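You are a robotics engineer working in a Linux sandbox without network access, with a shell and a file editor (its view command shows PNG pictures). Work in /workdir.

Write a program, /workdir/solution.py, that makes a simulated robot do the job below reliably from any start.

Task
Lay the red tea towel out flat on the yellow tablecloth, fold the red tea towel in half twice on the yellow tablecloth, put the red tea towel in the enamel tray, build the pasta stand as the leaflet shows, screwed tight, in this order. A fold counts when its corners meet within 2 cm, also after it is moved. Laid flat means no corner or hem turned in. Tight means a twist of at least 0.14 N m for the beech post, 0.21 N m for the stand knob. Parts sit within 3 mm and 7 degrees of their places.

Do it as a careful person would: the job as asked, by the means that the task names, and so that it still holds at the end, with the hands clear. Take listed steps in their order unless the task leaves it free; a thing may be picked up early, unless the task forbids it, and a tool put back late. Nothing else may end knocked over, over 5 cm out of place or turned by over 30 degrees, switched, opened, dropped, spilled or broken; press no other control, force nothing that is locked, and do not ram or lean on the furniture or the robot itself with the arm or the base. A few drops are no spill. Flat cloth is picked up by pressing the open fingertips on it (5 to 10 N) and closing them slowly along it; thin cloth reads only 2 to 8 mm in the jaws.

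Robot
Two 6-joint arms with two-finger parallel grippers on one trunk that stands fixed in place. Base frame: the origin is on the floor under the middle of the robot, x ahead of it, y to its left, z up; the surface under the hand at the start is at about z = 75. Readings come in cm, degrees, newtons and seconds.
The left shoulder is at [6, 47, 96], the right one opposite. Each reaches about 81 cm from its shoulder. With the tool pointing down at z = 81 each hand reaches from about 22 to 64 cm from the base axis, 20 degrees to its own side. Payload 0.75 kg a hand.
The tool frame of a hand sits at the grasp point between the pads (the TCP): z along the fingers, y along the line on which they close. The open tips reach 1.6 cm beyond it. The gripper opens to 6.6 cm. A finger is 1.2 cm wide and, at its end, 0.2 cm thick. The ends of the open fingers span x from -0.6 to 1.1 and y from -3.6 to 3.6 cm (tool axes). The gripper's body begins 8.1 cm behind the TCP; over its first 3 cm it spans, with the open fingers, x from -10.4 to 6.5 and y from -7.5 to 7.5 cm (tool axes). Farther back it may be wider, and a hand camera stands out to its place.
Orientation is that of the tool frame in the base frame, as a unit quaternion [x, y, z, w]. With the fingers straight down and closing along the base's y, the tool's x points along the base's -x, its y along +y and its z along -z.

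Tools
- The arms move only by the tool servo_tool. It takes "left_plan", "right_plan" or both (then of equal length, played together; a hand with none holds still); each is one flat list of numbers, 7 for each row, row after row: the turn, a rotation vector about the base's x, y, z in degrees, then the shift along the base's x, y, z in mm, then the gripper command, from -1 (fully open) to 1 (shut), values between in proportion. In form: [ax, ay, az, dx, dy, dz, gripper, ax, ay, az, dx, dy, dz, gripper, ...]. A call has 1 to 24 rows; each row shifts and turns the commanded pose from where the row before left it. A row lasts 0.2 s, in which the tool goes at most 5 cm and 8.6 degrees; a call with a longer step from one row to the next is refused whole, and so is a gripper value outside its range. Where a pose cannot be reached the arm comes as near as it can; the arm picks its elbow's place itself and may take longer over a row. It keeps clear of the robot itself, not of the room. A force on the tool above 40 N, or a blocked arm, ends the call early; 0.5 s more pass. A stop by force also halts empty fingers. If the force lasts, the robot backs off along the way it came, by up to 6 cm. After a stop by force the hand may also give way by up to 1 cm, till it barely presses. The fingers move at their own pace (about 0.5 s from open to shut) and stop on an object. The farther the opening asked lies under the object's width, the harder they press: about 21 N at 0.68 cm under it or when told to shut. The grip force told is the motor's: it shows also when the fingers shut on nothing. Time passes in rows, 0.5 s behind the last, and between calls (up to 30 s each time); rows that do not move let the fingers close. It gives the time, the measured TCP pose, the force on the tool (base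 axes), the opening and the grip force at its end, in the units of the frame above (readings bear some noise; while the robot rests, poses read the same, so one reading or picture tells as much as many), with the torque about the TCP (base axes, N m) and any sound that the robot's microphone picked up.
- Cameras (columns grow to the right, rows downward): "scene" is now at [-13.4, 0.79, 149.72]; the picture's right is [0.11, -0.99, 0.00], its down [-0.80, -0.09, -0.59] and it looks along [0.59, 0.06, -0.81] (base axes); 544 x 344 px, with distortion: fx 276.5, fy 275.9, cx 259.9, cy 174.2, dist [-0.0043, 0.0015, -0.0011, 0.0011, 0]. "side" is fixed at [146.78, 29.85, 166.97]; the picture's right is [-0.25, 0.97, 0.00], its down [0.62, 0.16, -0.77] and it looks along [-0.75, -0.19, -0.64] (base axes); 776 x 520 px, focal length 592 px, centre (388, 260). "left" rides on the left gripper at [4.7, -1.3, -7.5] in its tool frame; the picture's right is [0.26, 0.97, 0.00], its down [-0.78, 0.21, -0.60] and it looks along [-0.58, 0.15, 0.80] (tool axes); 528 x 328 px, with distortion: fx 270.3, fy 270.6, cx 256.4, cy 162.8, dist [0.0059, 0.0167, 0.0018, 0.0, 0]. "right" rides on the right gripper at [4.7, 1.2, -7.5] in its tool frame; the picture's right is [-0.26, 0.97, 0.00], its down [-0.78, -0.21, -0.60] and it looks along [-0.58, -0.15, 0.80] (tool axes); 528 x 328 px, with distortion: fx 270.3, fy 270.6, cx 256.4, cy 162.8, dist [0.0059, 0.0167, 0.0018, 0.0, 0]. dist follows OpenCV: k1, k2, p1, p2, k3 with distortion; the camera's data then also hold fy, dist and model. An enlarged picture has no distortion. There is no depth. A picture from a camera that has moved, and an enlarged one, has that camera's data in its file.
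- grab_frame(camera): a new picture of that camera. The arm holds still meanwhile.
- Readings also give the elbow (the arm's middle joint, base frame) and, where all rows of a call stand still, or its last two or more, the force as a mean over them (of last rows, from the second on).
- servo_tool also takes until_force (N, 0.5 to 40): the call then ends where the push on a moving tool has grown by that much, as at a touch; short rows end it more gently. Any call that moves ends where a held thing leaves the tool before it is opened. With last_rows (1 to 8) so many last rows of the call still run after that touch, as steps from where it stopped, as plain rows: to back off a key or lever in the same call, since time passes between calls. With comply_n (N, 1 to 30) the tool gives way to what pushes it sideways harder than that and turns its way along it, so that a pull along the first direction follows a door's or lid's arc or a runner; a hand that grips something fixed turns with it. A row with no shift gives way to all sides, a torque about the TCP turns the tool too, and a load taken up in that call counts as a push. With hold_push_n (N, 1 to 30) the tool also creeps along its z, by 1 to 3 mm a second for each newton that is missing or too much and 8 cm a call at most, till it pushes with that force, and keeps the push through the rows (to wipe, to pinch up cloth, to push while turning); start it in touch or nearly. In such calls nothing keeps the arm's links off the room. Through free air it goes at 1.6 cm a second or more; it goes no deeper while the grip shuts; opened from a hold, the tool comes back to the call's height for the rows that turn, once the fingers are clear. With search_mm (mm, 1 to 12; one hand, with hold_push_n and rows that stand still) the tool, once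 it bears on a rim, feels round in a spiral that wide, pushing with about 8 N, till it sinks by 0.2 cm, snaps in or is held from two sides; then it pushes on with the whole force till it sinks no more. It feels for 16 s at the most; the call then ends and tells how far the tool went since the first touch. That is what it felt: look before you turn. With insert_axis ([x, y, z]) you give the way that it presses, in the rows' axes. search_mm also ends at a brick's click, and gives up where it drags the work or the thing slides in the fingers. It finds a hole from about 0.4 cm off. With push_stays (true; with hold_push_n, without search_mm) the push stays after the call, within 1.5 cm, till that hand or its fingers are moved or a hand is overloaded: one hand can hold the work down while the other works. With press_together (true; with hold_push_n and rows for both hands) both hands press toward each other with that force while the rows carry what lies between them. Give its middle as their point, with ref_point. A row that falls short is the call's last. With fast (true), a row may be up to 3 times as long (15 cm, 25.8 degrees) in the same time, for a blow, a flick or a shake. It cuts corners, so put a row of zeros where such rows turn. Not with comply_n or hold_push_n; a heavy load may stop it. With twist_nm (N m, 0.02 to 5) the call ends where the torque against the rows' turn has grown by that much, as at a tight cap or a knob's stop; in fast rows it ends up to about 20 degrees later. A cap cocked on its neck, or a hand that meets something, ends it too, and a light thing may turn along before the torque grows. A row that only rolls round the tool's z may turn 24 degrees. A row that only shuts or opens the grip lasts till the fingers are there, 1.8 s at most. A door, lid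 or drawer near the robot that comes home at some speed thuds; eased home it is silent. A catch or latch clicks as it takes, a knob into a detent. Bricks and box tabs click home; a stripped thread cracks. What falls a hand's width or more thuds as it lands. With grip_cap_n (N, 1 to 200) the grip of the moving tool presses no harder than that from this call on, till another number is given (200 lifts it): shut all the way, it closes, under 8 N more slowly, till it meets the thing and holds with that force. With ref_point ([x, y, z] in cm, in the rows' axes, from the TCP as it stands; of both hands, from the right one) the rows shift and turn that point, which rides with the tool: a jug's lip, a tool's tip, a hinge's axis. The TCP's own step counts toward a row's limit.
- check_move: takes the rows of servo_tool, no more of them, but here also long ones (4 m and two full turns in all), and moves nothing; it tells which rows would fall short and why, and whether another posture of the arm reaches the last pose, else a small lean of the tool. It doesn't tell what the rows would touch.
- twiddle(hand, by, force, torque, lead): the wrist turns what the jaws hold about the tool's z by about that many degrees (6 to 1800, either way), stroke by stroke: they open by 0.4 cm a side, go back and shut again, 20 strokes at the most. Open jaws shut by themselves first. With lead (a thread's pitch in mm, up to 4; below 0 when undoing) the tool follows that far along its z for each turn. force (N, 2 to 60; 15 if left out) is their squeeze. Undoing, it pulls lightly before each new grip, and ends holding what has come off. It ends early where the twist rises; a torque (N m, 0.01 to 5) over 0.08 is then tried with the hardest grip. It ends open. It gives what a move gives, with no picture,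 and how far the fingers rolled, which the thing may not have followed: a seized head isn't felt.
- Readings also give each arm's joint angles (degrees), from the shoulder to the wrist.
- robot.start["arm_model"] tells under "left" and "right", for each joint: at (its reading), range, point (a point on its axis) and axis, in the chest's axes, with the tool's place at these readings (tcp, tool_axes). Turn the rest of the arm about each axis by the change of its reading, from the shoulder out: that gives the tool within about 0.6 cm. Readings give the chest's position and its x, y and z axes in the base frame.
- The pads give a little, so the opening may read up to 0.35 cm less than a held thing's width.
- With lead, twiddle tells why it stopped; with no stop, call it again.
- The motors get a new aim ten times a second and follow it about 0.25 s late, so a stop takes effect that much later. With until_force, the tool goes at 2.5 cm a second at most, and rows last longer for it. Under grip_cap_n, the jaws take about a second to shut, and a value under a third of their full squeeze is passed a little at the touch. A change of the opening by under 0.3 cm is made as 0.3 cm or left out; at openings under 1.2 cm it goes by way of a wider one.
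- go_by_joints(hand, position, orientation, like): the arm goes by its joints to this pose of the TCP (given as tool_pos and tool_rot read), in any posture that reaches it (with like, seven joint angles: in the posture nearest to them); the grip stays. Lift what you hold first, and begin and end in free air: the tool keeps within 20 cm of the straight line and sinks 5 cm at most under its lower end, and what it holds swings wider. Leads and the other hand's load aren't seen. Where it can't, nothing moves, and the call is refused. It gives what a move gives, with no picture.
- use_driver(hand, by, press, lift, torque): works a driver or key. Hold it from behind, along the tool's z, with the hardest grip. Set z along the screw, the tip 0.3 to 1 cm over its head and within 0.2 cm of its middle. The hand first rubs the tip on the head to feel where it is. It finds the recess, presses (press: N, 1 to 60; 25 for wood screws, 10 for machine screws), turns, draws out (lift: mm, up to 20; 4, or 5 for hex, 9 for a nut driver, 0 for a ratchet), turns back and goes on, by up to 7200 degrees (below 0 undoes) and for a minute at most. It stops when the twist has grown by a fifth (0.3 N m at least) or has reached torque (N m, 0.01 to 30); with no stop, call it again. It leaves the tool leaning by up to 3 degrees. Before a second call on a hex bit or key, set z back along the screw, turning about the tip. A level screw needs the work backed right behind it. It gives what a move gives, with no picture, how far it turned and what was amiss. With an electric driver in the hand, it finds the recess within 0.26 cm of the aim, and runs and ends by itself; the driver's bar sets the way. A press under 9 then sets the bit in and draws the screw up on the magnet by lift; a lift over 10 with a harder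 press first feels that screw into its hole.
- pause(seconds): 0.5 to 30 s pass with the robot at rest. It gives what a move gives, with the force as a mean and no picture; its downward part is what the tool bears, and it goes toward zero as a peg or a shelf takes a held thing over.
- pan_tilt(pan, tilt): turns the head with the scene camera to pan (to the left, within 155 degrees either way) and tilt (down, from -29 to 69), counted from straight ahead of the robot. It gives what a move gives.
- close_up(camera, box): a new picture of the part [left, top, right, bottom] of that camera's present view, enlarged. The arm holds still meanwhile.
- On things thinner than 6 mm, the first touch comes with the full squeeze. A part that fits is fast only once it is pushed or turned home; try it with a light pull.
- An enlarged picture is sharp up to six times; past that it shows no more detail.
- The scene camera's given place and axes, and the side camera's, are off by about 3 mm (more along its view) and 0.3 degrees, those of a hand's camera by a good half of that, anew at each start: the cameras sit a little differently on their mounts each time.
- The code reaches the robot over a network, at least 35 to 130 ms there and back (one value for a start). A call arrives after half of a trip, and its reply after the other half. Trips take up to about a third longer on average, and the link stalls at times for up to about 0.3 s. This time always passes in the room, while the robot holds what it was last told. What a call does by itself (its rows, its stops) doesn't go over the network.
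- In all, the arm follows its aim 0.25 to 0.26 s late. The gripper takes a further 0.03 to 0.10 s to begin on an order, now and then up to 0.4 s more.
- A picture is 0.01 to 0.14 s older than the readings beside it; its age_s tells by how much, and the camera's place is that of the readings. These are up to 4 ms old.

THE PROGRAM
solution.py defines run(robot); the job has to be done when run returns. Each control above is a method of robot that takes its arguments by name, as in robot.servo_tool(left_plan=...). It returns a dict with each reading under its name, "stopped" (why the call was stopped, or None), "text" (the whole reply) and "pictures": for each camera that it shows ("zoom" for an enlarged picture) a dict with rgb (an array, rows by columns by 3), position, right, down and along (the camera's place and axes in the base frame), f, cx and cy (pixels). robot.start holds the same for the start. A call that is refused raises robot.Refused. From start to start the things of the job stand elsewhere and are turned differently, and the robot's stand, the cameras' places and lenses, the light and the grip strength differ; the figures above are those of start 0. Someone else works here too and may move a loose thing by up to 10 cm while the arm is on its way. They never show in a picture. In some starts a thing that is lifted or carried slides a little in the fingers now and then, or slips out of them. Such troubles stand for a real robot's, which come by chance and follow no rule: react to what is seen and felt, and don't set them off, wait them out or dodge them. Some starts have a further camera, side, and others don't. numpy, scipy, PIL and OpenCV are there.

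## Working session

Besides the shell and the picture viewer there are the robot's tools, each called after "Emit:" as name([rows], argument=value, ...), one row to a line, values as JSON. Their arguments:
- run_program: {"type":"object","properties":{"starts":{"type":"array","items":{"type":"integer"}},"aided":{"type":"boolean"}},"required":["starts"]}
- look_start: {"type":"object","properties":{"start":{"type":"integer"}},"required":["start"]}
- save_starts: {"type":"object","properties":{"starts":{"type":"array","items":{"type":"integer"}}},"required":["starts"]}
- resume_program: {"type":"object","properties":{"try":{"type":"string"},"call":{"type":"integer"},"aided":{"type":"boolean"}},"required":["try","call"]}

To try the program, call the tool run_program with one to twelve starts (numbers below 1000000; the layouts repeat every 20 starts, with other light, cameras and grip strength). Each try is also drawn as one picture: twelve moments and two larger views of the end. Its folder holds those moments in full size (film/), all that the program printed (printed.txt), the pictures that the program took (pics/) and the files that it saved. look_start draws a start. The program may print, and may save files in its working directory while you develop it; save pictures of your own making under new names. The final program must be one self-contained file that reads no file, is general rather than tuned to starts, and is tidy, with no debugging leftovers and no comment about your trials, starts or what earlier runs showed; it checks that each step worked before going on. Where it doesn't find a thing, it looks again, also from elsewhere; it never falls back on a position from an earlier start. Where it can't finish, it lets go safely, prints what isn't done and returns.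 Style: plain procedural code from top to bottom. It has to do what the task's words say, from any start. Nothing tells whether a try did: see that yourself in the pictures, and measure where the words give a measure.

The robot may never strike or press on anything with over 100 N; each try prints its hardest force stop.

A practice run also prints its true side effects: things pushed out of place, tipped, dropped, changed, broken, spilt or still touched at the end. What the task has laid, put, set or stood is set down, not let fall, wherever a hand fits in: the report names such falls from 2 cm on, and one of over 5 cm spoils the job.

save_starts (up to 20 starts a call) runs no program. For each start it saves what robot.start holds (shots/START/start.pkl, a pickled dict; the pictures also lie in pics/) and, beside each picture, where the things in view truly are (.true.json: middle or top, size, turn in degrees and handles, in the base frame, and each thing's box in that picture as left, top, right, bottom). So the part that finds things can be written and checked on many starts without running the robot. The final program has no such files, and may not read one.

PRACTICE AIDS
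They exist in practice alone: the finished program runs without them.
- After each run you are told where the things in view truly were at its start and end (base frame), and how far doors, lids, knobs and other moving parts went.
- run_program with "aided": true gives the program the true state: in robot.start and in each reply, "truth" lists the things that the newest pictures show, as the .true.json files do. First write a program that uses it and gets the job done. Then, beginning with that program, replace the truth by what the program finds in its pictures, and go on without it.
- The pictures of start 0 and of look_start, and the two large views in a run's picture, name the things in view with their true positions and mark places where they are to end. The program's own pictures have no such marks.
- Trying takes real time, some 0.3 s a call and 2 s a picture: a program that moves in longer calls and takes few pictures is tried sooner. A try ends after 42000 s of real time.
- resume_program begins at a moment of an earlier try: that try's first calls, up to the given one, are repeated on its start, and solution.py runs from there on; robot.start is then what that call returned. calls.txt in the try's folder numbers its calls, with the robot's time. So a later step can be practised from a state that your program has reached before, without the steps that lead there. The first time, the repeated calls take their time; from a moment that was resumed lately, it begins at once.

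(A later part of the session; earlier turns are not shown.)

```bash
cd /workdir && cat src/towel.py
```

```text
# ---------------------------------------------------------------- handling the towel

FINGERTIP = vec(0.35, 0, TIP)
INSET = 1.6  # how far from its ends an edge is held
DRAG = 15.0  # the pull on dragged cloth, as the length of cloth that weighs as much
WOUND = vec(1.3, 0.2)  # how much drawn cloth winds round the leaning fingers of the right and the left hand
BITE = {1: 4.7, 2: 5.0}
PULL = 0.5
SQUEEZE = 8  # N; a harder grip snags the cloth


def fingertips(hand, point, height, yaw):
    """The tool pose with the fingertips at that height over point, closing across yaw; the fingers lean only as far as the reach asks."""
    point = at_height(point, TABLE + height)
    out = bearing(point - shoulder(hand))
    toward = out + wrap(yaw - out, 180) * (height < 1)
    least = 3 * max(height - 38, 0) - 3 * max(21 - apart(point, shoulder(hand)), 0) * (1 < height < 15)
    for lean in range(int(least), 84, 2):
        R = rot(lean * heading(toward - 90)) @ tool(yaw)
        if norm(point - R @ (FINGERTIP + 20 * UP) - shoulder(hand)) < REACH - np.clip(2.2 - height / 8, 1, 2):
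            break
    return point - R @ FINGERTIP, R


def tips(hand):
    p, R = pose(hand)
    return p + R @ FINGERTIP


def yaw_of(hand):
    return bearing(pose(hand)[1][:, 1]) - 90


def on_table(x, y):
    """A place on the tablecloth, counted from the table's edge and from the board with the stand's parts."""
    return vec(S["edge"] + x, S["board"] + y, TABLE)


def hover(goals, opening):
    """Brings the fingertips to just above the towel, {hand: the pose 0.7 cm over it}, and makes sure that it still lies as last seen."""
    goals = {hand: (p - 0.7 * at_height(R[:, 2], 0), R) for hand, (p, R) in goals.items()}
    travel({hand: (p + 4 * UP, R) for hand, (p, R) in goals.items()}, TABLE + 8, opening=opening)
    need(not vacated(S["towel"]), "the towel has been moved")
    reach(goals, 0.5, 2.0)


def bear(plans, push, **options):
    """Plays rows, {hand: rows}, while the fingertips keep up a push on the cloth."""
    stopped = call("servo_tool", **{hand + "_plan": rows for hand, rows in plans.items()}, hold_push_n=push, insert_axis=[0, 0, -1], **options)["stopped"]
    hs('bear')
    for hand in plans:
        pushed(hand, -UP)
    return not stopped


def press(slopes, push):
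    """Presses the open fingertips on the cloth, and turns each hand till its closing line has its slope, {hand: degrees}."""
    for k in range(4):
        lines = {hand: pose(hand)[1][:, 1] for hand in slopes}
        turns = {hand: turn_onto(y, unit(at_height(y, 0)) + np.radians(slopes[hand]) * UP) for hand, y in lines.items()}
        if k and all(norm(rotvec(turns[hand])) < 0.4 and S["force"][hand][2] > 0.7 * push for hand in slopes):
            break
        bear({hand: row((ORIGIN, LEVEL), (ORIGIN, turn), S["grip"][hand]) + still([S["grip"][hand]] * (2 if k else 4))
              for hand, turn in turns.items()}, push, push_stays=True)


def close_along(drifts, push, gentle):
    """Shuts the pressed fingers slowly, those of the gentle hands with less force; each hand goes along by its drift for each cm that they shut."""
    for _ in range(3):
        start = max(S["opening"][hand] for hand in drifts)
        openings = [start, *np.arange(start - 0.55, 1.2, -0.55), 0]
        plans = {hand: [row((ORIGIN, LEVEL), ((a - max(b, 0.6)) * drift, LEVEL), max(b, 1.25 * (hand in gentle))) for a, b in zip(openings, openings[1:])]
                 for hand, drift in drifts.items()}
        if bear({hand: sum(rows, []) + [0.0] * 6 + rows[-1][6:] for hand, rows in plans.items()}, push):
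            break
    if gentle:
        bear({hand: still([0] * 3) for hand in gentle}, 1.5, grip_cap_n=SQUEEZE)
    S["grip"].update(dict.fromkeys(drifts, 0))


def unjam(hands):
    """Cloth that stands crosswise keeps the jaws from gripping; it falls in line when they open a little and shut again."""
    for _ in range(2):
        jammed = [hand for hand in hands if S["opening"][hand] > 0.45 + angle(pose(hand)[1][:, 2], -UP) / 120]
        if jammed:
            bear({hand: still([2.2, 0]) for hand in jammed}, 5)


def gather(edges, layers=1, gentle=(), bite=5.4):
    """Takes the cloth by its edge, {hand: (point, the way inward)}: one finger pins it that far in, and the other sweeps the edge up to that."""
    goals, slopes, gap = {}, {}, min(OPEN - bite, 0.9)
    for hand, (point, inward) in edges.items():
        yaw = bearing(inward) + (90 if angle(inward, heading(bearing(point - shoulder(hand)) - 60)) < 130 else -90)
        goals[hand] = fingertips(hand, point + (bite - gap) / 2 * inward, 0.7, yaw)
        slopes[hand] = max(0.8 * layers - 0.3, 0) * np.sign(goals[hand][1][:, 1] @ inward)
    hover(goals, bite + gap)
    press(slopes, 7)
    close_along({hand: inward / 2 for hand, (_, inward) in edges.items()}, 7, gentle)
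    need(min(S["opening"][hand] for hand in edges) > 0.15, "a hand did not get hold of the towel")


def stroke(path, turn=0.0):
    """The left hand presses its shut fingertips on the towel and slides it along the path, turning with it."""
    yaws = bearing(path[0] - shoulder("left")) + turn * np.linspace(-0.5, 0.5, len(path))
    hover({"left": fingertips("left", path[0], 0.7, yaws[0])}, 0)
    bear({"left": still([0] * 5)}, 4, push_stays=True)
    for point, yaw in [*zip(path[1:], yaws[1:]), (path[-1], yaws[-1])]:
        if apart(point, tips("left")) > 0.7:
            p, R = fingertips("left", point, 0.7, yaw)
            move("left", p + (tips("left")[2] - TABLE - 0.7) * UP, R, 0.9, rest=0, hold_push_n=4, insert_axis=[0, 0, -1], push_stays=True)
            pushed("left", -UP)
            hs('stroked')
    rise(["left"], TABLE + 5, rest=0)


def let_go(*hands, width=5.0):
    S["grip"].update(dict.fromkeys(hands, width))
    call("servo_tool", **{hand + "_plan": still([width]) for hand in hands}, grip_cap_n=200)


def aside(*hands):
    """Takes hands just out of the scene camera's view of the towel."""
    spots = dict(left=(vec(25, 13, -3), tool(25)), right=(vec(20, 35, -3), tool(70)))
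    goals = {hand: (shoulder(hand) + p, R) for hand, (p, R) in spots.items() if hand in hands and norm(shoulder(hand) + p - pose(hand)[0]) > 3}
    if goals:
        travel(goals, TABLE + 9, 4.7)


def let_down():
    """Sets down on the table what the hands may still hold of the towel, and takes them aside."""
    heights = {hand: tips(hand)[2] - TABLE for hand in HANDS if S["grip"][hand] == 0 and S["opening"][hand] > 0.08}
    if max(heights.values(), default=0) > 4.5:
        aside(*(hand for hand in HANDS if hand not in heights))
        by = (on_table(8, 11) - tips(max(heights))) * (max(heights.values()) > 12)
        carry({hand: [fingertips(hand, tips(hand) + by, h, yaw_of(hand)) for h in (height, 3)] for hand, height in heights.items()}, 3)
    if heights:
        let_go(*heights)
    aside(*HANDS)


def see_table():
    return look("scene", box_corners((20, 68), (4, 62), (TABLE,)))


def vacated(outline):
    """Whether bare tablecloth now shows within the outline of a thing."""
    bare = table_map(see_table(), outline[0, 2])["bare"]
    within = cv2.erode(filled(cells(outline), bare).astype(np.uint8), disc(0.6))
    log('vacated', within[bare].sum() * CELL ** 2)
    return within[bare].sum() * CELL ** 2 > 12


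def towel_in(pic):
    """The towel's outline and middle, its corners counter-clockwise from the near right one, and the most that is missing of their tips."""
    shown = table_map(pic)["towel"].astype(np.uint8)
    outline = S["towel"] = places(largest(shown))
    need(len(outline) > 100, "the towel is not to be seen")
    corners = places(four_corners(cells(outline)))
    corners, cut = sharp_corners(outline, np.roll(corners, -np.argmin(corners[:, 0] + corners[:, 1]), 0))
    middle = places(cv2.minMaxLoc(cv2.distanceTransform(shown, cv2.DIST_L2, 3))[3][::-1])
    tw('seen', corners)
    return dict(pic=pic, outline=outline, middle=middle, corners=corners, cut=cut)


def see_towel():
    let_down()
    return towel_in(see_table())


def see_tray():
    let_down()
    tray = tray_in(see_table())
    if not tray:
        park()
        tray = tray_in(look("scene", box_corners((20, 75), (25, 76), (TABLE,))))
    log('tray', tray)
    need(tray, "the tray is not to be seen")
    return tray


def area_in(outline):
    return cv2.contourArea(outline[:, :2].astype(np.float32))


def same_place(tray, other, within):
    return apart(tray[0], other[0]) < within and abs(wrap(tray[1] - other[1], 180)) < 5 * within


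def move_tray(goal):
    """Slides the tray by its outer wall to the goal, and notes where it first stood."""
    tray = see_tray()
    if not same_place(tray, goal, 2):
        (p0, R0), (p1, R1) = ((at_height(c + heading(yaw + 90) * TRAY[1] / 2, TABLE + RIM + 0.2), tool(yaw)) for c, yaw in (tray, goal))
        travel({"left": (p0 + 4 * UP, R0)}, TABLE + 10, opening=4)
        need(not vacated(rectangle(tray[0] + RIM * UP, tray[1], TRAY)), "the tray has been moved")
        reach({"left": (p0, R0)}, step=1.5)
        S.setdefault("home", tray)
        grip("left", 0)
        reach({"left": (p1 + 0.2 * UP, R1)}, step=1.2)
        let_go("left", width=4)
        need(same_place(see_tray(), goal, 2), "the tray did not come along")


def both(steps, step=2.5, exact=False, **options):
    """Both hands carry the towel; each step gives the places of the right and the left fingertips."""
    paths = {hand: [fingertips(hand, pair[k], pair[k][2] - TABLE, bearing(pair[1] - pair[0]) + S["twist"][hand]) for pair in steps]
             for k, hand in enumerate(("right", "left"))}
    need(carry(paths, step, **options), "the towel slipped from a hand")
    for _ in range(2 * exact):
        hs('  exact?')
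        paths = {hand: path[-1:] for hand, path in paths.items() if norm(pose(hand)[0] - path[-1][0]) > 0.4}
        need(not paths or carry(paths, 1.0), "the towel slipped from a hand")


def both_tips():
    return np.array([tips("right"), tips("left")])


def raised(pair, x, height):
    """Two places on the table, moved ahead by x and lifted to height; either may differ between the two."""
    return np.c_[pair[:, 0] + x, pair[:, 1], np.zeros(2) + TABLE + height]


def take_edge(towel, bite, layers=1, rolled=False):
    """Both hands gather the near edge at its ends, the left of which may be rolled in, and lift it."""
    corners = towel["corners"]
    v = unit(corners[3] - corners[0])
    u = np.cross(v, UP)
    ahead, beside = (towel["outline"] - corners[0]) @ u, (towel["outline"] - corners[0]) @ v
    right = corners[0] + (INSET + beside[(abs(ahead - bite) < 1) & (beside < 4)].max(initial=0)) * v
    gather(dict(right=(right, u), left=(corners[3] - (INSET + 0.6 * rolled) * v, u)), layers, HANDS[:rolled], bite)
    unjam(HANDS[rolled:])
    hs('pinched')
    S["twist"] = {hand: wrap(yaw_of(hand) - bearing(tips("left") - tips("right"))) for hand in HANDS}
    held, back = both_tips(), min(both_tips()[:, 0].min() - S["edge"] - 0.5, 7)
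    both([raised(held, -0.5, 1.5)], 1.2, rest=0)
    both([raised(held, -back / 2, 4.5), raised(held, -back, 6)], 1.2, True)


def level_pair(x, y, span):
    return np.array([on_table(x, y), on_table(x, y + span)])


def spread(most):
    """Moves the left hand away from the right one till that feels the pull of the edge between them; returns the span at which it is just taut."""
    way, slack, pull = unit(at_height(tips("left") - tips("right"), 0)), S["force"]["right"], 0
    while apart(tips("left"), tips("right")) < most and pull < 2:
        need(not shift("left", 1.0 * way)["stopped"] and min(S["opening"].values()) > 0.08, "the towel slipped from a hand")
        pull = max((S["force"]["right"] - slack) @ way, 0)
        hs('spread')
    return apart(tips("left"), tips("right")) - pull / 8 + 0.1


# ---------------------------------------------------------------- laying flat and folding

FLING = ((10, 0.8, 37.5), (20, 1.6, 37.5), (25, 2, 37.2), (25, 2, 34.5), (22, 2, 27), (18, 2, 20), (13, 2, 14), (9, 2, 9), (5, 1.5, 5.5), (1.5, 1.5, 4), (-2, 1.5, 3.8))
TURN = ((27.4, 28), (33.5, 25.3), (37.3, 21), (37.5, 16))


def is_flat(towel):
    short = np.tile(TOWEL, 2) - sides_of(towel["corners"])
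    log('flat?', short, towel["cut"], area_in(towel["outline"]) / np.prod(TOWEL))
    return towel["cut"] < 0.9 and short.max() < 2.2 and area_in(towel["outline"]) > 0.9 * np.prod(TOWEL)


def lies_along(towel):
    """Whether the towel lies at about its full length, with a short edge toward the robot."""
    corners = towel["corners"]
    return (sides_of(corners) > (29.5, 0, 25, 11)).all() and abs(bearing(corners[1] - corners[0])) < 45


def tip_of(towel, way):
    """The point of the towel that lies farthest that way, and the way inward from it."""
    outline = towel["outline"]
    tip = outline[np.argmax(outline @ way)]
    return tip, unit(outline[abs(np.linalg.norm(outline - tip, axis=1) - 5) < 1].mean(0) - tip)


def draw_out(by):
    """Lifts the towel by what the left hand holds and lays it down trailing, that far off its usual place; returns the tip that hung lowest."""
    held, yaw, start = tips("left"), yaw_of("left"), on_table(-1.5, 8) + by
    up = [(held, 3, yaw), (0.7 * held + 0.3 * start, 25, yaw), (0.2 * held + 0.8 * start, 46, 90), (start, 46, 90)]
    for way in (up, [(start + run * heading(8), 46 - 0.9 * run, 100) for run in (23, 47)]):
        need(carry({"left": [fingertips("left", *at) for at in way]}, rest=4), "the towel slipped from the hand")
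    hs('rope')
    return tip_of(towel_in(see_table()), heading(190))


def take_diagonal(towel):
    """Gets two opposite corners out of a heap: what hangs lowest is a corner, and what hangs lowest from a corner is the opposite one."""
    way, by, goal = heading(np.random.uniform(-60, 20)), ORIGIN, on_table(4, 2)
    gather(dict(left=(towel["middle"] - 2.4 * way, way)), 0, HANDS, 5.7)
    for k in range(7):
        tip, inward = draw_out(by)
        if k == 0 or apart(tip, tips("left")) < 36 + 4 * (S["opening"]["left"] > 0.33):
            gather(dict(left=tip_of(see_towel(), heading(190 + 35 * (-1) ** k))), 1, HANDS)
            by = ORIGIN
        elif apart(tip, goal) > 3:
            by = by + goal - tip
        else:
            return gather(dict(right=(tip, heading(np.clip(bearing(inward), -10, 12)))), 1, HANDS)
    raise Failed("no corner of the towel came free")


def take_corners(towel):
    """Lays the towel down from its diagonal, which shows its other corners, and takes the one next to the right hand's."""
    take_diagonal(towel)
    hs('pinched')
    S["twist"] = dict.fromkeys(HANDS, 0)
    ways = dict(right=((tips("right"), 4), (on_table(6, 4), 26), (on_table(4.5, 2.5), 31)), left=((on_table(41, 14), 8), (on_table(36, 20), 26), (on_table(24, 34), 31)))
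    need(carry({hand: [fingertips(hand, *at, 95) for at in way] for hand, way in ways.items()}), "the towel slipped from a hand")
    both([raised(level_pair(4.5, 2.5, 39), 0, 31)], rest=5)
    sv('diag')
    both([raised(level_pair(4.5, 2.5, span), x, height) for span, x, height in ((39, 0, 25), (39, 9, 14), (33, 17, 6))])
    let_go("left")
    aside("left")
    gather(dict(left=tip_of(towel_in(see_table()), heading(215))), 1, HANDS)
    hs('pinched')
    need(carry({"left": [fingertips("left", tips("left") + vec(4, 3, 0), 8, 100)]}), "the towel slipped from the hand")


def fling_out():
    """Hangs the towel by the edge that the hands hold and swings it out onto the tablecloth, so that this edge falls over the table's."""
    pair = level_pair(3.7, 3, min(apart(*both_tips()), 20))
    both([raised(pair, 8, 14), raised(pair, 8, 28), raised(pair, 0, 37.5)], 3.5)
    pair[1] = pair[0] + vec(-1, spread(TOWEL[1] - 3.5), 0)
    both([raised(pair, 0, 37.5)], 1.5)
    call("pause", seconds=1.0)
    hs('hang'); tw('hang', None, 0)
    both([raised(pair + vec(0, y, 0), x, height) for x, y, height in FLING], 14.5, fast=True)
    let_go(*HANDS)
    attempt(draw_up, TOWEL[0])


def draw_on(corners, by):
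    """Draws the towel away from the robot by the middle of its far edge."""
    start = corners[1:3].mean(0) - 1.5 * np.cross(unit(corners[2] - corners[1]), UP)
    stroke([start, start + np.clip(by, 2, 12) * heading(0)])


def draw_up(length):
    """Draws the towel's near edge up over the table's edge, which turns out hems and corners."""
    corners = see_towel()["corners"]
    draw_on(corners, S["edge"] + 2.5 + length * unit(corners[2] - corners[1])[1] - corners[1:3, 0].min())


def inside_corner(corners, k):
    return corners[k] + 2 * (unit(corners[k - 1] - corners[k]) + unit(corners[k - 3] - corners[k]))


def bring_near():
    """Slides the towel till both hands can take its near edge, and returns what is seen of it then."""
    goal = on_table(3.2, 2.6)
    for _ in range(5):
        towel = see_towel()
        corners = towel["corners"]
        if corners[::3, 0].min() < goal[0] - 1.9:
            draw_on(corners, goal[0] + 1 - corners[::3, 0].min())
        elif apart(corners[0], shoulder("right")) > apart(goal, shoulder("right")) + 1.5 or corners[0, 1] < goal[1] - 1.6:
            stroke(inside_corner(corners, 0) + np.array([ORIGIN, goal - corners[0]]), -np.clip(bearing(corners[1] - corners[0]), -35, 35))
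        else:
            return towel
    raise Failed("the towel is not where both hands reach it")


def lay_flat():
    """Shakes the towel out by its near edge; if that is not free, or three such shakes have not helped, by two corners."""
    towel = see_towel()
    if not (lies_along(towel) and is_flat(towel)):
        S["shakes"] = (S.get("shakes", 0) + 1) % 4 * lies_along(towel)
        if S["shakes"]:
            take_edge(bring_near(), 5.4, rolled=True)
        else:
            take_corners(towel)
        fling_out()
        towel = see_towel()
        need(lies_along(towel) and is_flat(towel), "the towel does not lie flat")
    checkpoint('flat')
    return towel


def sag(height):
    """How much longer dragged cloth is than the level way to the hand that holds it at that height."""
    return np.sqrt(height ** 2 + 2 * DRAG * height) - DRAG * np.arccosh(1 + height / DRAG)


def trailing(length):
    """How much cloth trails from each hand, as far as its end is to be seen."""
    outline, held = places(largest(table_map(see_table())["towel"])), both_tips()
    v = unit(at_height(held[1] - held[0], 0))
    ahead, beside = (outline - held.mean(0)) @ np.cross(v, UP), (outline - held.mean(0)) @ v
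    hang = vec(*(ahead[abs(beside - side * apart(*held) / 3) < 1.5].max(initial=0) for side in (-1, 1))) + sag(held[:, 2] - TABLE)
    hs('taken'); tw('taken'); log('hang', hang)
    return np.where(abs(length - 4.8 - hang) < 3.5, hang, length - 4.8) - 0.2


def hang_up(towel, length, width, layers):
    """Hangs the towel by its near edge; returns the places on the table's edge for the two hands, and about how much cloth hangs from each."""
    take_edge(towel, BITE[layers], layers)
    hang = trailing(length)
    span = max(sides_of(towel["corners"])[3], width - 0.5) - 2 * INSET - 0.8
    pair = level_pair(-0.5, 3.2 + INSET, span - 1.5 * (layers == 1))
    both([raised(pair, 6, 0.45 * hang), raised(pair, 6, 0.75 * hang), raised(pair, 3, hang + 3)], 3)
    if layers == 1:
        pair = level_pair(-0.5, 3.2 + INSET, spread(span + 2))
    hs('hang'); tw('hang', None, 0)
    return pair, hang


def overhang(pattern, guess):
    """Where the towel's sides cross the table's edge, and how much of each hangs over it, judged by the pattern."""
    pic, x = see_table(), S["edge"] - 0.5
    outline = places(largest(table_map(pic)["towel"]))
    beside = outline[abs(outline[:, 0] - x - 1.5) < 0.5, 1]
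    need(len(beside) and np.ptp(beside) > 15, "the towel does not trail over the table's edge")
    sides = np.array([(x, beside.min(), TABLE), (x, beside.max() + 0.4, TABLE)])
    return sides, place_in(pattern, stripes(pic, sides + heading(0), heading(0), 5)[0], np.mean(guess) + 1.6) - 1


def lay_down(pair, hang, length, layers, pattern):
    """Lets the towel's end down beside the table and draws it out over that, till about as much hangs over as the hands hold of the other end.

    Returns how much of each side hangs over, and how much hangs from each hand.
    """
    dip, first, seen = np.max(length - hang) + 5.5, hang, []
    both([raised(pair, -2.1, hang + 2.5), raised(pair, -2.1, hang - dip)], 1.5, True)
    height = np.clip(0.45 * (hang.mean() - dip) - 2.3, 3.5, 10)
    run = hang - dip + 2.5 - sag(height) - WOUND
    both([raised(pair, share * run, np.maximum(np.sqrt(1 - share ** 2) * (hang - dip - 1), height)) for share in (0.25, 0.5, 0.75, 0.9, 1)], 1.5, True)
    while True:
        drawn = both_tips()[:, 0] - pair[:, 0] + sag(both_tips()[:, 2] - TABLE) + WOUND
        sides, over = overhang(pattern, hang - drawn)
        seen.append(over + drawn)
        hang = 0.3 * first + 0.7 * np.mean(seen, 0)
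        pull = over - np.minimum(np.max(length - hang) + 0.8 - 0.8 * layers, length - hang + 1.6)
        hs('drawn'); tw('drawn'); log('over', over, 'hang', seen[-1], 'sides', sides[:, 1])
        if len(seen) > 3 or pull.max() < 0.7:
            need(over.min() > 0 and pull.max() < 2, "the towel trails askew")
            return over, hang
        both([both_tips() + np.outer(np.clip(pull, 0, 5), heading(0))], 1.0, True)


def lay_over(over, hang, length, pattern):
    """Comes back over the lower half and lets the edge fall over the table's."""
    top = hang - length / 2
    both([raised(both_tips(), S["edge"] + length / 2 - over + 0.3 * top - both_tips()[:, 0], 0.85 * top)], 1.5, rest=2)
    sides, over = overhang(pattern, over + 0.3)
    hs('upright'); tw('upright'); log('OVER', over, 'sides', sides[:, 1], 'hang', hang)
    inset = max(INSET - 1, (apart(*sides) - apart(*both_tips())) / 2)
    way = [(back * top, height * top) for back, height in ((0.1, 0.93), (0.5, 0.72), (0.75, 0.42))] + [(top - 1.2, 2.6), (top + PULL, 2.2)]
    both([raised(sides + np.outer((inset, -inset), heading(90)), np.maximum(length / 2 - over - back, -2.3), height) for back, height in way], 1.5, True)
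    hs('over'); see_table(); tw('over')
    let_go(*HANDS, width=3)
    rise(HANDS, TABLE + 10, rest=0)


def measures(towel, *size):
    """The towel, which has to have that length and width."""
    log('sides', sides_of(towel["corners"]), towel["cut"], area_in(towel["outline"]) / np.prod(size)); errs('now')
    need(abs(sides_of(towel["corners"]) - np.tile(size, 2)).max() < 2.5, "the towel does not lie evenly")
    return towel


def fold(length, width, layers):
    """Folds the towel in half, with the crease at its far side."""
    towel = measures(bring_near(), length, width)
    pattern = pattern_of(towel)
    lengths = np.clip(vec(len(pattern[0]), len(pattern[4])) / 10, length, length + 2)
    lay_over(*lay_down(*hang_up(towel, length, width, layers), lengths, layers, pattern), lengths, pattern)


def turn_round():
    """Drags the once folded towel round by the left end of its crease, till its right side faces the robot."""
    corners = measures(see_towel(), TOWEL[0] / 2, TOWEL[1])["corners"]
    stroke([inside_corner(corners, 2), *(on_table(*at) for at in TURN)], -60)


def draw_into_tray():
    """Takes the folded towel by the middle of its crease and draws it round in a bow and over the tray's rim."""
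    corners = measures(see_towel(), TOWEL[1] / 2, TOWEL[0] / 2)["corners"]
    (middle, yaw), out = see_tray(), np.cross(unit(corners[2] - corners[1]), UP)
    gather({"left": (corners[1:3].mean(0), -out)}, 4, bite=5.7)
    start, ahead, side = at_height(tips("left"), TABLE), heading(yaw + 90), heading(yaw)
    bend = max((middle - start) @ side, 6)
    bow = np.array([start, start + bend * out, start + bend * (out + ahead)])
    path = [(start + 1.5 * out, 2, out)]
    path += [(vec((1 - t) ** 2, 2 * t * (1 - t), t ** 2) @ bow, 6, (1 - t) * out + t * ahead) for t in (0.25, 0.5, 0.75, 1)]
    path += [(middle + by * ahead, height, ahead) for by, height in ((-15, 7), (-9, 7.5), (0, 6.5), (2.5, 3.5), (3.5, 2))]
    need(carry({"left": [fingertips("left", point, height, bearing(way) - 90) for point, height, way in path]}, 1.5), "the towel slipped from the hand")
    let_go("left", width=3.5)
    move("left", pose("left")[0] + 2.5 * ahead + UP, rest=0)
    rise(["left"], TABLE + 10, rest=0)
    middle, yaw = see_tray()
    outline = places(largest(table_map(see_table(), TABLE + 1)["towel"]))
    tw('in'); errs('in'); sz('in', middle, 13); log(abs((outline - middle) @ rot(yaw * UP)).max(0))
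    need(len(outline) and (abs((outline - middle) @ rot(yaw * UP))[:, :2] < vec(*TRAY) / 2 + 1).all(), "the towel is not in the tray")


def fold_and_stow():
    attempt(lay_flat, tries=8)
    attempt(fold, *TOWEL, 1)
    attempt(draw_up, TOWEL[0] / 2)
    checkpoint('fold1')
    attempt(turn_round)
    attempt(fold, TOWEL[1], TOWEL[0] / 2, 2)
    attempt(draw_up, TOWEL[1] / 2)
    checkpoint('fold2')
    attempt(draw_into_tray)


def tidy_towel():
    """Slides the tray aside to make room for the towel's steps, and back after them."""
    let_down()
    S["edge"], S["board"] = free_area(table_map(see_table(), TABLE))
    log('edge', S["edge"], S["board"])
    attempt(move_tray, (on_table(24, TOWEL[1] + 10.7 + TRAY[1] / 2), 0))
    try:
        attempt(fold_and_stow, tries=2)
    finally:
        if "home" in S:
            attempt(move_tray, S["home"])
    checkpoint('towel')
```

```bash
cd /workdir && cat src/core.py
```

```text
import cv2
import numpy as np
from scipy import fft
from scipy.optimize import least_squares
from scipy.spatial import ConvexHull
from scipy.spatial.transform import Rotation

# Lengths are in cm and angles in degrees, in the base frame as the scene camera sees it.
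HANDS = ("left", "right")
JOINTS = [0, 1, 3, 4, 5, 6]
UP = np.array([0.0, 0.0, 1.0])
ORIGIN = np.zeros(3)
LEVEL = np.eye(3)
TABLE = 75.0
OPEN = 6.6
TIP = 1.6
REACH = 59.5  # from the shoulder to the wrist
PLAY = np.array([0.13, 1.05, 0.36, 0.1, 0.14, 0.12])  # how far each joint trails its aim by friction
SAG = np.array([0, 1.0, 0, 0, 0, 0])  # how far each joint hangs under its aim
STIFFNESS = np.array([3.0, 10.0, 10.0, 0.7, 2.0, 0.7])  # of the joints, in N cm per square degree

S = {}  # what is known of the robot and the things


class Failed(Exception):
    """A step could not be done."""


def need(done, what):
    if not done:
        raise Failed(what)


def attempt(step, *args, tries=3):
    """Does a step, and begins it again if it fails."""
    for _ in range(tries - 1):
        try:
            return step(*args)
        except Failed as problem:
            print(f"Trying again: {problem}.")
            log('AGAIN', problem)
    return step(*args)


# ---------------------------------------------------------------- geometry

def vec(*a):
    return np.array(a, float)


def unit(v):
    v = np.asarray(v, float)
    return v / (np.linalg.norm(v, axis=-1, keepdims=True) + 1e-12)


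def norm(v):
    return float(np.linalg.norm(v))


def rot(v):
    """Rotation matrix of a rotation vector."""
    return cv2.Rodrigues(np.radians(np.asarray(v, float)))[0]


def rotvec(R):
    return Rotation.from_matrix(R).as_rotvec(degrees=True)


def turn_onto(a, b):
    """The smallest rotation that takes the direction a to b."""
    normal = np.cross(unit(a), unit(b))
    return rot(unit(normal) * angle(a, b))


def angle(a, b):
    return float(np.degrees(np.arccos(np.clip(unit(a) @ unit(b), -1, 1))))


def heading(yaw):
    return vec(np.cos(np.radians(yaw)), np.sin(np.radians(yaw)), 0)


def bearing(v):
    return float(np.degrees(np.arctan2(v[1], v[0])))


def wrap(a, period=360):
    return (a + period / 2) % period - period / 2


def at_height(p, z):
    return vec(p[0], p[1], z)


def apart(a, b):
    """Level distance."""
    return float(np.hypot(a[0] - b[0], a[1] - b[1]))


def tool(yaw, lean=0.0):
    """Fingers down, the hand camera looking toward yaw, the fingers leaning that way by lean."""
    return rot(yaw * UP) @ rot((0, -lean, 0)) @ np.diag([-1.0, 1.0, -1.0])


# ---------------------------------------------------------------- arm model

def forward(hand, q):
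    """Tool position, tool axes and Jacobian at the joint angles q, as the motors tell them."""
    m = S["model"][hand]
    R, t = LEVEL, ORIGIN
    axes, points = [], []
    for a, c, d in zip(m["axis"], m["point"], q - m["at"]):
        axes.append(R @ a)
        points.append(R @ c + t)
        turn = rot(a * d)
        R, t = R @ turn, t + R @ (c - turn @ c)
    p, axes = R @ m["tcp"] + t, np.array(axes)
    return p, R @ m["axes"], np.vstack([np.radians(np.cross(axes, p - np.array(points))).T, axes.T])


def actual(hand, q, errors=None):
    """The same for the real arm: errors holds its joint offsets, its base's shift and tilt, and its sag."""
    e = S["errors"][hand] if errors is None else errors
    upper, fore, wrist = np.sin(np.radians([q[1] + 11, q[1] + q[2], q[1] + q[2] + q[4]]))
    p, R, J = forward(hand, q + e[:6] + vec(0, e[11] * (upper + fore - 1.4) / 2, e[12] * (fore - 1), 0, e[13] * wrist, 0))
    tilt = rot((e[9], e[10], 0))
    return tilt @ (p - shoulder(hand)) + shoulder(hand) + e[6:9], tilt @ R, J


def shoulder(hand):
    return S["model"][hand]["point"][1]


def inverse(hand, p, R, q, model=actual, stiff=0.3):
    """Joint angles near q for a tool pose, and whether they reach it."""
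    low, high = S["model"][hand]["range"].T
    weight = vec(1, 1, 1, stiff, stiff, stiff)
    q = np.array(q, float)
    for _ in range(40):
        p0, R0, J = model(hand, q)
        e = np.r_[p - p0, rotvec(R @ R0.T)] * weight
        if norm(e) < 0.002:
            break
        J = J * weight[:, None]
        step = np.linalg.solve(J.T @ J + 1e-4 * np.eye(6), J.T @ e)
        q = np.clip(q + step * min(1, 20 / (abs(step).max() + 1e-9)), low + 3, high - 3)
    return q, norm(e) < 0.05


def posture(hand, p, R):
    """Joint angles with the elbow up and the wrist bent down for a tool pose, or None."""
    m = S["model"][hand]
    way = bearing(p - 20 * R[:, 2] - shoulder(hand))
    base = m["at"][0] + wrap(way - bearing(m["point"][4] - shoulder(hand))) * np.sign(m["axis"][0][2])
    seeds = [vec(base, 25, 70, 0, 70, roll) for roll in range(-150, 151, 30)]
    q, reached = inverse(hand, p, R, min(seeds, key=lambda s: norm(rotvec(forward(hand, s)[1] @ R.T))))
    return q if reached and q[2] > 24 and q[4] > 12 and abs(q[3]) < 110 else None


def setup(robot):
    start = robot.start
    S.clear()
    S.update(robot=robot, model={}, errors={}, mount={}, lens={}, q={}, slack={}, grip={}, opening={}, force={}, sights={}, held={},
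             built=[], filled=[], strays=set())
    origin, axes = vec(*start["chest position"]), np.array(start["chest axes"], float).T
    for hand in HANDS:
        m = start["arm_model"][hand]
        S["model"][hand] = dict(
            at=vec(*m["at"])[JOINTS], range=np.array(m["range"])[JOINTS],
            point=np.array(m["point"])[JOINTS] @ axes.T + origin, axis=unit(np.array(m["axis"])[JOINTS] @ axes.T),
            tcp=axes @ m["tcp"] + origin, axes=Rotation.from_matrix(axes @ np.array(m["tool_axes"]).T).as_matrix())
        S["errors"][hand], S["slack"][hand], S["sights"][hand] = np.zeros(14), np.zeros(6), []
        S["grip"][hand] = start[hand + "_opening"]
    note(start)
    S["aim"] = {hand: forward(hand, S["q"][hand])[1] for hand in HANDS}


def note(reply):
    """Keeps the readings of a reply; the joint angles are sharpened by the finer tool readings."""
    for hand in HANDS:
        if hand + "_tool_pos" in reply:
            q = vec(*reply[hand + "_joint angles"])[JOINTS]
            p, R, J = forward(hand, q)
            e = np.r_[reply[hand + "_tool_pos"] - p, rotvec(Rotation.from_quat(reply[hand + "_tool_rot"]).as_matrix() @ R.T)]
            weight = vec(5, 5, 5, 1, 1, 1)
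            J = J * weight[:, None]
            S["q"][hand] = q + np.linalg.solve(J.T @ J + np.eye(6), J.T @ (e * weight))
            S["opening"][hand] = reply[hand + "_opening"]
            S["force"][hand] = vec(*reply.get(hand + "_mean force", reply[hand + "_contact_force"]))
            S["reply"] = reply
    return reply


def track(reply, args):
    """Follows how the tools are told to stand; a stop sets the aim of both arms to where they are."""
    for hand in HANDS:
        for turn in np.reshape(args.get(hand + "_plan", []), (-1, 7))[:, :3]:
            S["aim"][hand] = rot(turn) @ S["aim"][hand]
        if reply.get("stopped"):
            S["aim"][hand], S["slack"][hand] = forward(hand, S["q"][hand])[1], np.zeros(6)
    return reply


def call(name, **args):
    return track(note(getattr(S["robot"], name)(**args)), args)


def pose(hand):
    return actual(hand, S["q"][hand])[:2]


# ---------------------------------------------------------------- moving

def row(a, b, opening, share=1.0):
    """A row of servo_tool that goes that share of the way from the aim a to the aim b."""
    turn, shift = rotvec(b[1] @ a[1].T), 10 * (b[0] - a[0])
    return [float(v) for v in (*turn * share, *shift * share, np.clip(1 - 2 * opening / OPEN, -1, 1))]


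def still(openings):
    """Rows in which only the fingers move."""
    return sum((row((ORIGIN, LEVEL), (ORIGIN, LEVEL), opening) for opening in openings), [])


def go_to(hand, q):
    """Takes the arm to these joint angles by its joints; after this it is known exactly how the tool is aimed."""
    p, R, _ = forward(hand, q - SAG)
    call("go_by_joints", hand=hand, position=p.tolist(), orientation=Rotation.from_matrix(R).as_quat().tolist(), like=np.insert(q, 2, 0).tolist())
    S["aim"][hand], S["slack"][hand] = R, np.zeros(6)


def follow(ways, openings=None, rest=1, free=True, **options):
    """Takes the arms along ways, {hand: [joint angles, ...]}, in step, leading each joint by its friction.

    With free false, what an arm falls short of its way is remembered as the push that it keeps up.
    """
    S["grip"].update(openings or {})
    targets, runs, plans, size = {}, {}, {hand: [] for hand in ways}, 3 if options.get("fast") else 1
    for hand, way in ways.items():
        q, slack, run = S["q"][hand], S["slack"][hand], np.zeros(6)
        targets[hand] = [q + slack]
        for k, step in enumerate(way):
            slack = np.clip(np.clip(slack, -PLAY, PLAY) + PLAY * (step - q) / 0.03, -PLAY, PLAY)
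            targets[hand] += [q + slack] * (k == 0) + [step + slack]
            q, run = step, run * (run * (step - q) >= 0) + step - q
        runs[hand] = run
    aims = {hand: [forward(hand, q) for q in qs] for hand, qs in targets.items()}
    if all(abs(qs[1] - qs[0]).max() < 0.5 for qs in targets.values()):
        aims = {hand: poses[:1] + poses[2:] for hand, poses in aims.items()}
    for k in range(1, min(map(len, aims.values()))):
        whole = [row(poses[k - 1], poses[k], 0) for poses in aims.values()]
        n = int(max(max(norm(r[:3]) / 8.4, norm(r[3:6]) / 49) for r in whole) / size) + 1
        for hand, poses in aims.items():
            plans[hand] += row(poses[k - 1], poses[k], S["grip"][hand], 1 / n) * n
    plans = {hand + "_plan": rows + still([S["grip"][hand]] * rest) for hand, rows in plans.items()}
    for first in range(0, min(map(len, plans.values())), 24 * 7):
        reply = call("servo_tool", **{name: rows[first:first + 24 * 7] for name, rows in plans.items()}, **options)
        if reply["stopped"]:
            break
    for hand, run in runs.items():
        slack = targets[hand][-1] - S["q"][hand]
        followed = (abs(run) > 0.7) | ((S["q"][hand] - ways[hand][-1] + run) * np.sign(run) > 0.1) & (abs(run) > 0.03)
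        if not reply["stopped"]:
            S["slack"][hand] = np.where(followed, PLAY * np.sign(run), np.clip(slack, -PLAY, PLAY)) if free else slack
        if S["q"][hand][2] < 17:  # a straight elbow might go on to bend the wrong way
            log('STRAIGHT', hand, S["q"][hand], ways[hand][-1])
            go_to(hand, ways[hand][-1] + max(32 - ways[hand][-1][2], 0) * vec(0, -0.5, 1, 0, -0.5, 0))
    return reply


def lines(paths, step=3.0):
    """Joint angles along straight lines from where the tools are through their poses, {hand: [(p, R), ...]}, in step."""
    paths = {hand: [pose(hand), *poses] for hand, poses in paths.items()}
    ways = {hand: [S["q"][hand]] for hand in paths}
    for leg in range(1, min(map(len, paths.values()))):
        legs = {hand: (*path[leg - 1], path[leg][0] - path[leg - 1][0], rotvec(path[leg][1] @ path[leg - 1][1].T)) for hand, path in paths.items()}
        n = int(max(max(norm(by) / step, norm(turn) / min(max(7.5, 1.6 * step), 4 * step)) for _, _, by, turn in legs.values())) + 1
        for hand, (p, R, by, turn) in legs.items():
            for k in range(1, n + 1):
                q, reached = inverse(hand, p + by * k / n, rot(turn * k / n) @ R, ways[hand][-1])
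                if not reached and norm(actual(hand, q)[0] - p - by * k / n) > 0.7:
                    raise Failed(f"the {hand} arm does not reach {np.round(p + by).tolist()}")
                ways[hand].append(q)
    return {hand: way[1:] for hand, way in ways.items()}


def carry(paths, step=2.5, least=0.08, **options):
    """Takes what the hands hold along their paths, and tells whether they still hold it."""
    ways = lines(paths, step)
    for _ in range(4):
        stopped = follow(ways, **options)["stopped"]
        if not stopped or min(S["opening"][hand] for hand in ways) < least:
            break
        done = int(np.argmin(sum(np.linalg.norm(np.array(way) - S["q"][hand], axis=1) for hand, way in ways.items())))
        ways = {hand: way[min(done + 1, len(way) - 1):] for hand, way in ways.items()}
    return min(S["opening"][hand] for hand in ways) >= least


def straight(hand, poses, step=3.0):
    return lines({hand: poses}, step)[hand]


def move(hand, p, R=None, step=3.0, opening=None, **options):
    R = pose(hand)[1] if R is None else R
    return follow({hand: straight(hand, [(np.array(p, float), R)], step)}, None if opening is None else {hand: opening}, **options)


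def shift(hand, by, **options):
    return move(hand, pose(hand)[0] + by, **options)


def drawn_in(hand, p, R, spare=1.0):
    """The point p, drawn level toward the shoulder as far as it takes to reach it."""
    arm = p - 20 * R[:, 2] - shoulder(hand)
    room = np.sqrt((REACH - spare) ** 2 - arm[2] ** 2)
    return p - at_height(arm, 0) * max(0, 1 - room / apart(arm, ORIGIN))


def column(hand, q, height, step):
    """Joint angles that take the tool straight up from where it is at q to height."""
    p, R, _ = actual(hand, q)
    way = [q]
    for z in np.linspace(p[2], height, int(max(height - p[2], 0) / step + 0.9) + 1)[1:]:
        way.append(inverse(hand, drawn_in(hand, at_height(p, z), R), R, way[-1])[0])
    return way


def route(hand, p, R, height, step):
    """Joint angles that take the tool up to height, across by the joints, and down to the pose."""
    goal = posture(hand, np.array(p, float), R)
    if goal is None:
        raise Failed(f"the {hand} arm does not reach {np.round(p).tolist()}")
    way, down = column(hand, S["q"][hand], height, step), column(hand, goal, height, step)[::-1]
    q0, a, b = way[-1], actual(hand, way[-1])[0], actual(hand, down[0])[0]
    n = int(max(1.2 * norm(b - a) / step, abs(down[0] - q0).max() / (2 * step))) + 1
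    for k in range(1, n + 1):
        q = q0 + (down[0] - q0) * k / n
        here, axes, _ = actual(hand, q)
        way.append(inverse(hand, at_height(here, max(here[2], a[2] + (b[2] - a[2]) * k / n)), axes, q)[0])
    return way[1:] + down[1:]


def together(ways, openings=None, **options):
    """Follows ways of unequal length."""
    n = max(map(len, ways.values()))
    return follow({hand: way + way[-1:] * (n - len(way)) for hand, way in ways.items()}, openings, **options)


def travel(goals, height=0.0, step=4.5, opening=None, **options):
    """Takes the tools through free air, at height or above, to their poses, {hand: (p, R)}."""
    openings = None if opening is None else dict.fromkeys(goals, opening)
    reply = together({hand: route(hand, p, R, height, step) for hand, (p, R) in goals.items()}, openings, **options)
    need(not reply["stopped"], "an arm was stopped on its way")


def rise(hands, height, step=4.0, **options):
    return together({hand: column(hand, S["q"][hand], height, step) for hand in hands}, **options)


def settle(hand, p, R, within=0.06, point=ORIGIN, tries=6, along=ORIGIN):
    """Brings the tool, and most exactly its point (tool axes), to the pose against the joints' friction; errors along matter less."""
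    scale = LEVEL - 0.75 * np.outer(along, along)
    for _ in range(tries):
        here, axes, J = actual(hand, S["q"][hand])
        off, turned = p + R @ point - here - axes @ point, rotvec(R @ axes.T)
        if norm(scale @ off) < within and norm(turned) < 0.6 + 3 * within:
            return True
        if norm(off) > 0.8 or norm(turned) > 2:
            move(hand, p, R, step=0.8)
            continue
        J = np.vstack([scale @ (J[:3] + np.radians(np.cross(J[3:].T, axes @ point)).T), 0.06 * J[3:]])
        wanted, best = np.r_[scale @ off, 0.06 * turned], None
        for choice in range(1, 64):
            used = np.array([choice >> j & 1 for j in range(6)], bool)
            step = np.zeros(6)
            step[used] = np.linalg.lstsq(J[:, used], wanted, rcond=None)[0]
            doubt = 0.04 + np.maximum(0.14 - abs(step), 0) + 0.08 * abs(np.sign(step) * PLAY - S["slack"][hand])
            cost = norm(J @ step - wanted) ** 2 + norm(doubt * used * np.linalg.norm(J, axis=0)) ** 2
            if best is None or cost < best[0]:
                best = cost, step
        follow({hand: [S["q"][hand] + best[1]]})
    return False


def reach(goals, within=0.4, step=3.0, **options):
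    """Moves straight to the poses, {hand: (p, R)}, and moves on if the soft joints leave a tool short of its pose."""
    for _ in range(3):
        reply = follow(lines({hand: [goal] for hand, goal in goals.items()}, step), **options)
        goals = {hand: goal for hand, goal in goals.items() if norm(pose(hand)[0] - goal[0]) > within}
        if reply["stopped"] or not goals:
            break
    return reply


def pushed(hand, way):
    """Notes that the joints are loaded by a push of the tool along way."""
    torque = actual(hand, S["q"][hand])[2][:3].T @ unit(way)
    S["slack"][hand] = PLAY * np.clip(torque / 0.1, -1, 1)


def bias(hand, push):
    """Takes the lead out of the joints and sets their aims so that the tool pushes with that force where it is."""
    q = S["q"][hand]
    aim = q + actual(hand, q)[2][:3].T @ push / STIFFNESS
    rows = row(forward(hand, q + S["slack"][hand]), forward(hand, aim), S["grip"][hand])
    if not call("servo_tool", **{hand + "_plan": rows})["stopped"]:
        S["slack"][hand] = aim - S["q"][hand]


def grip(hand, opening, **options):
    """Moves only the fingers, and returns the opening that they reach."""
    S["grip"][hand] = opening
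    call("servo_tool", **{hand + "_plan": still([opening] * 2)}, **options)
    return S["opening"][hand]
```

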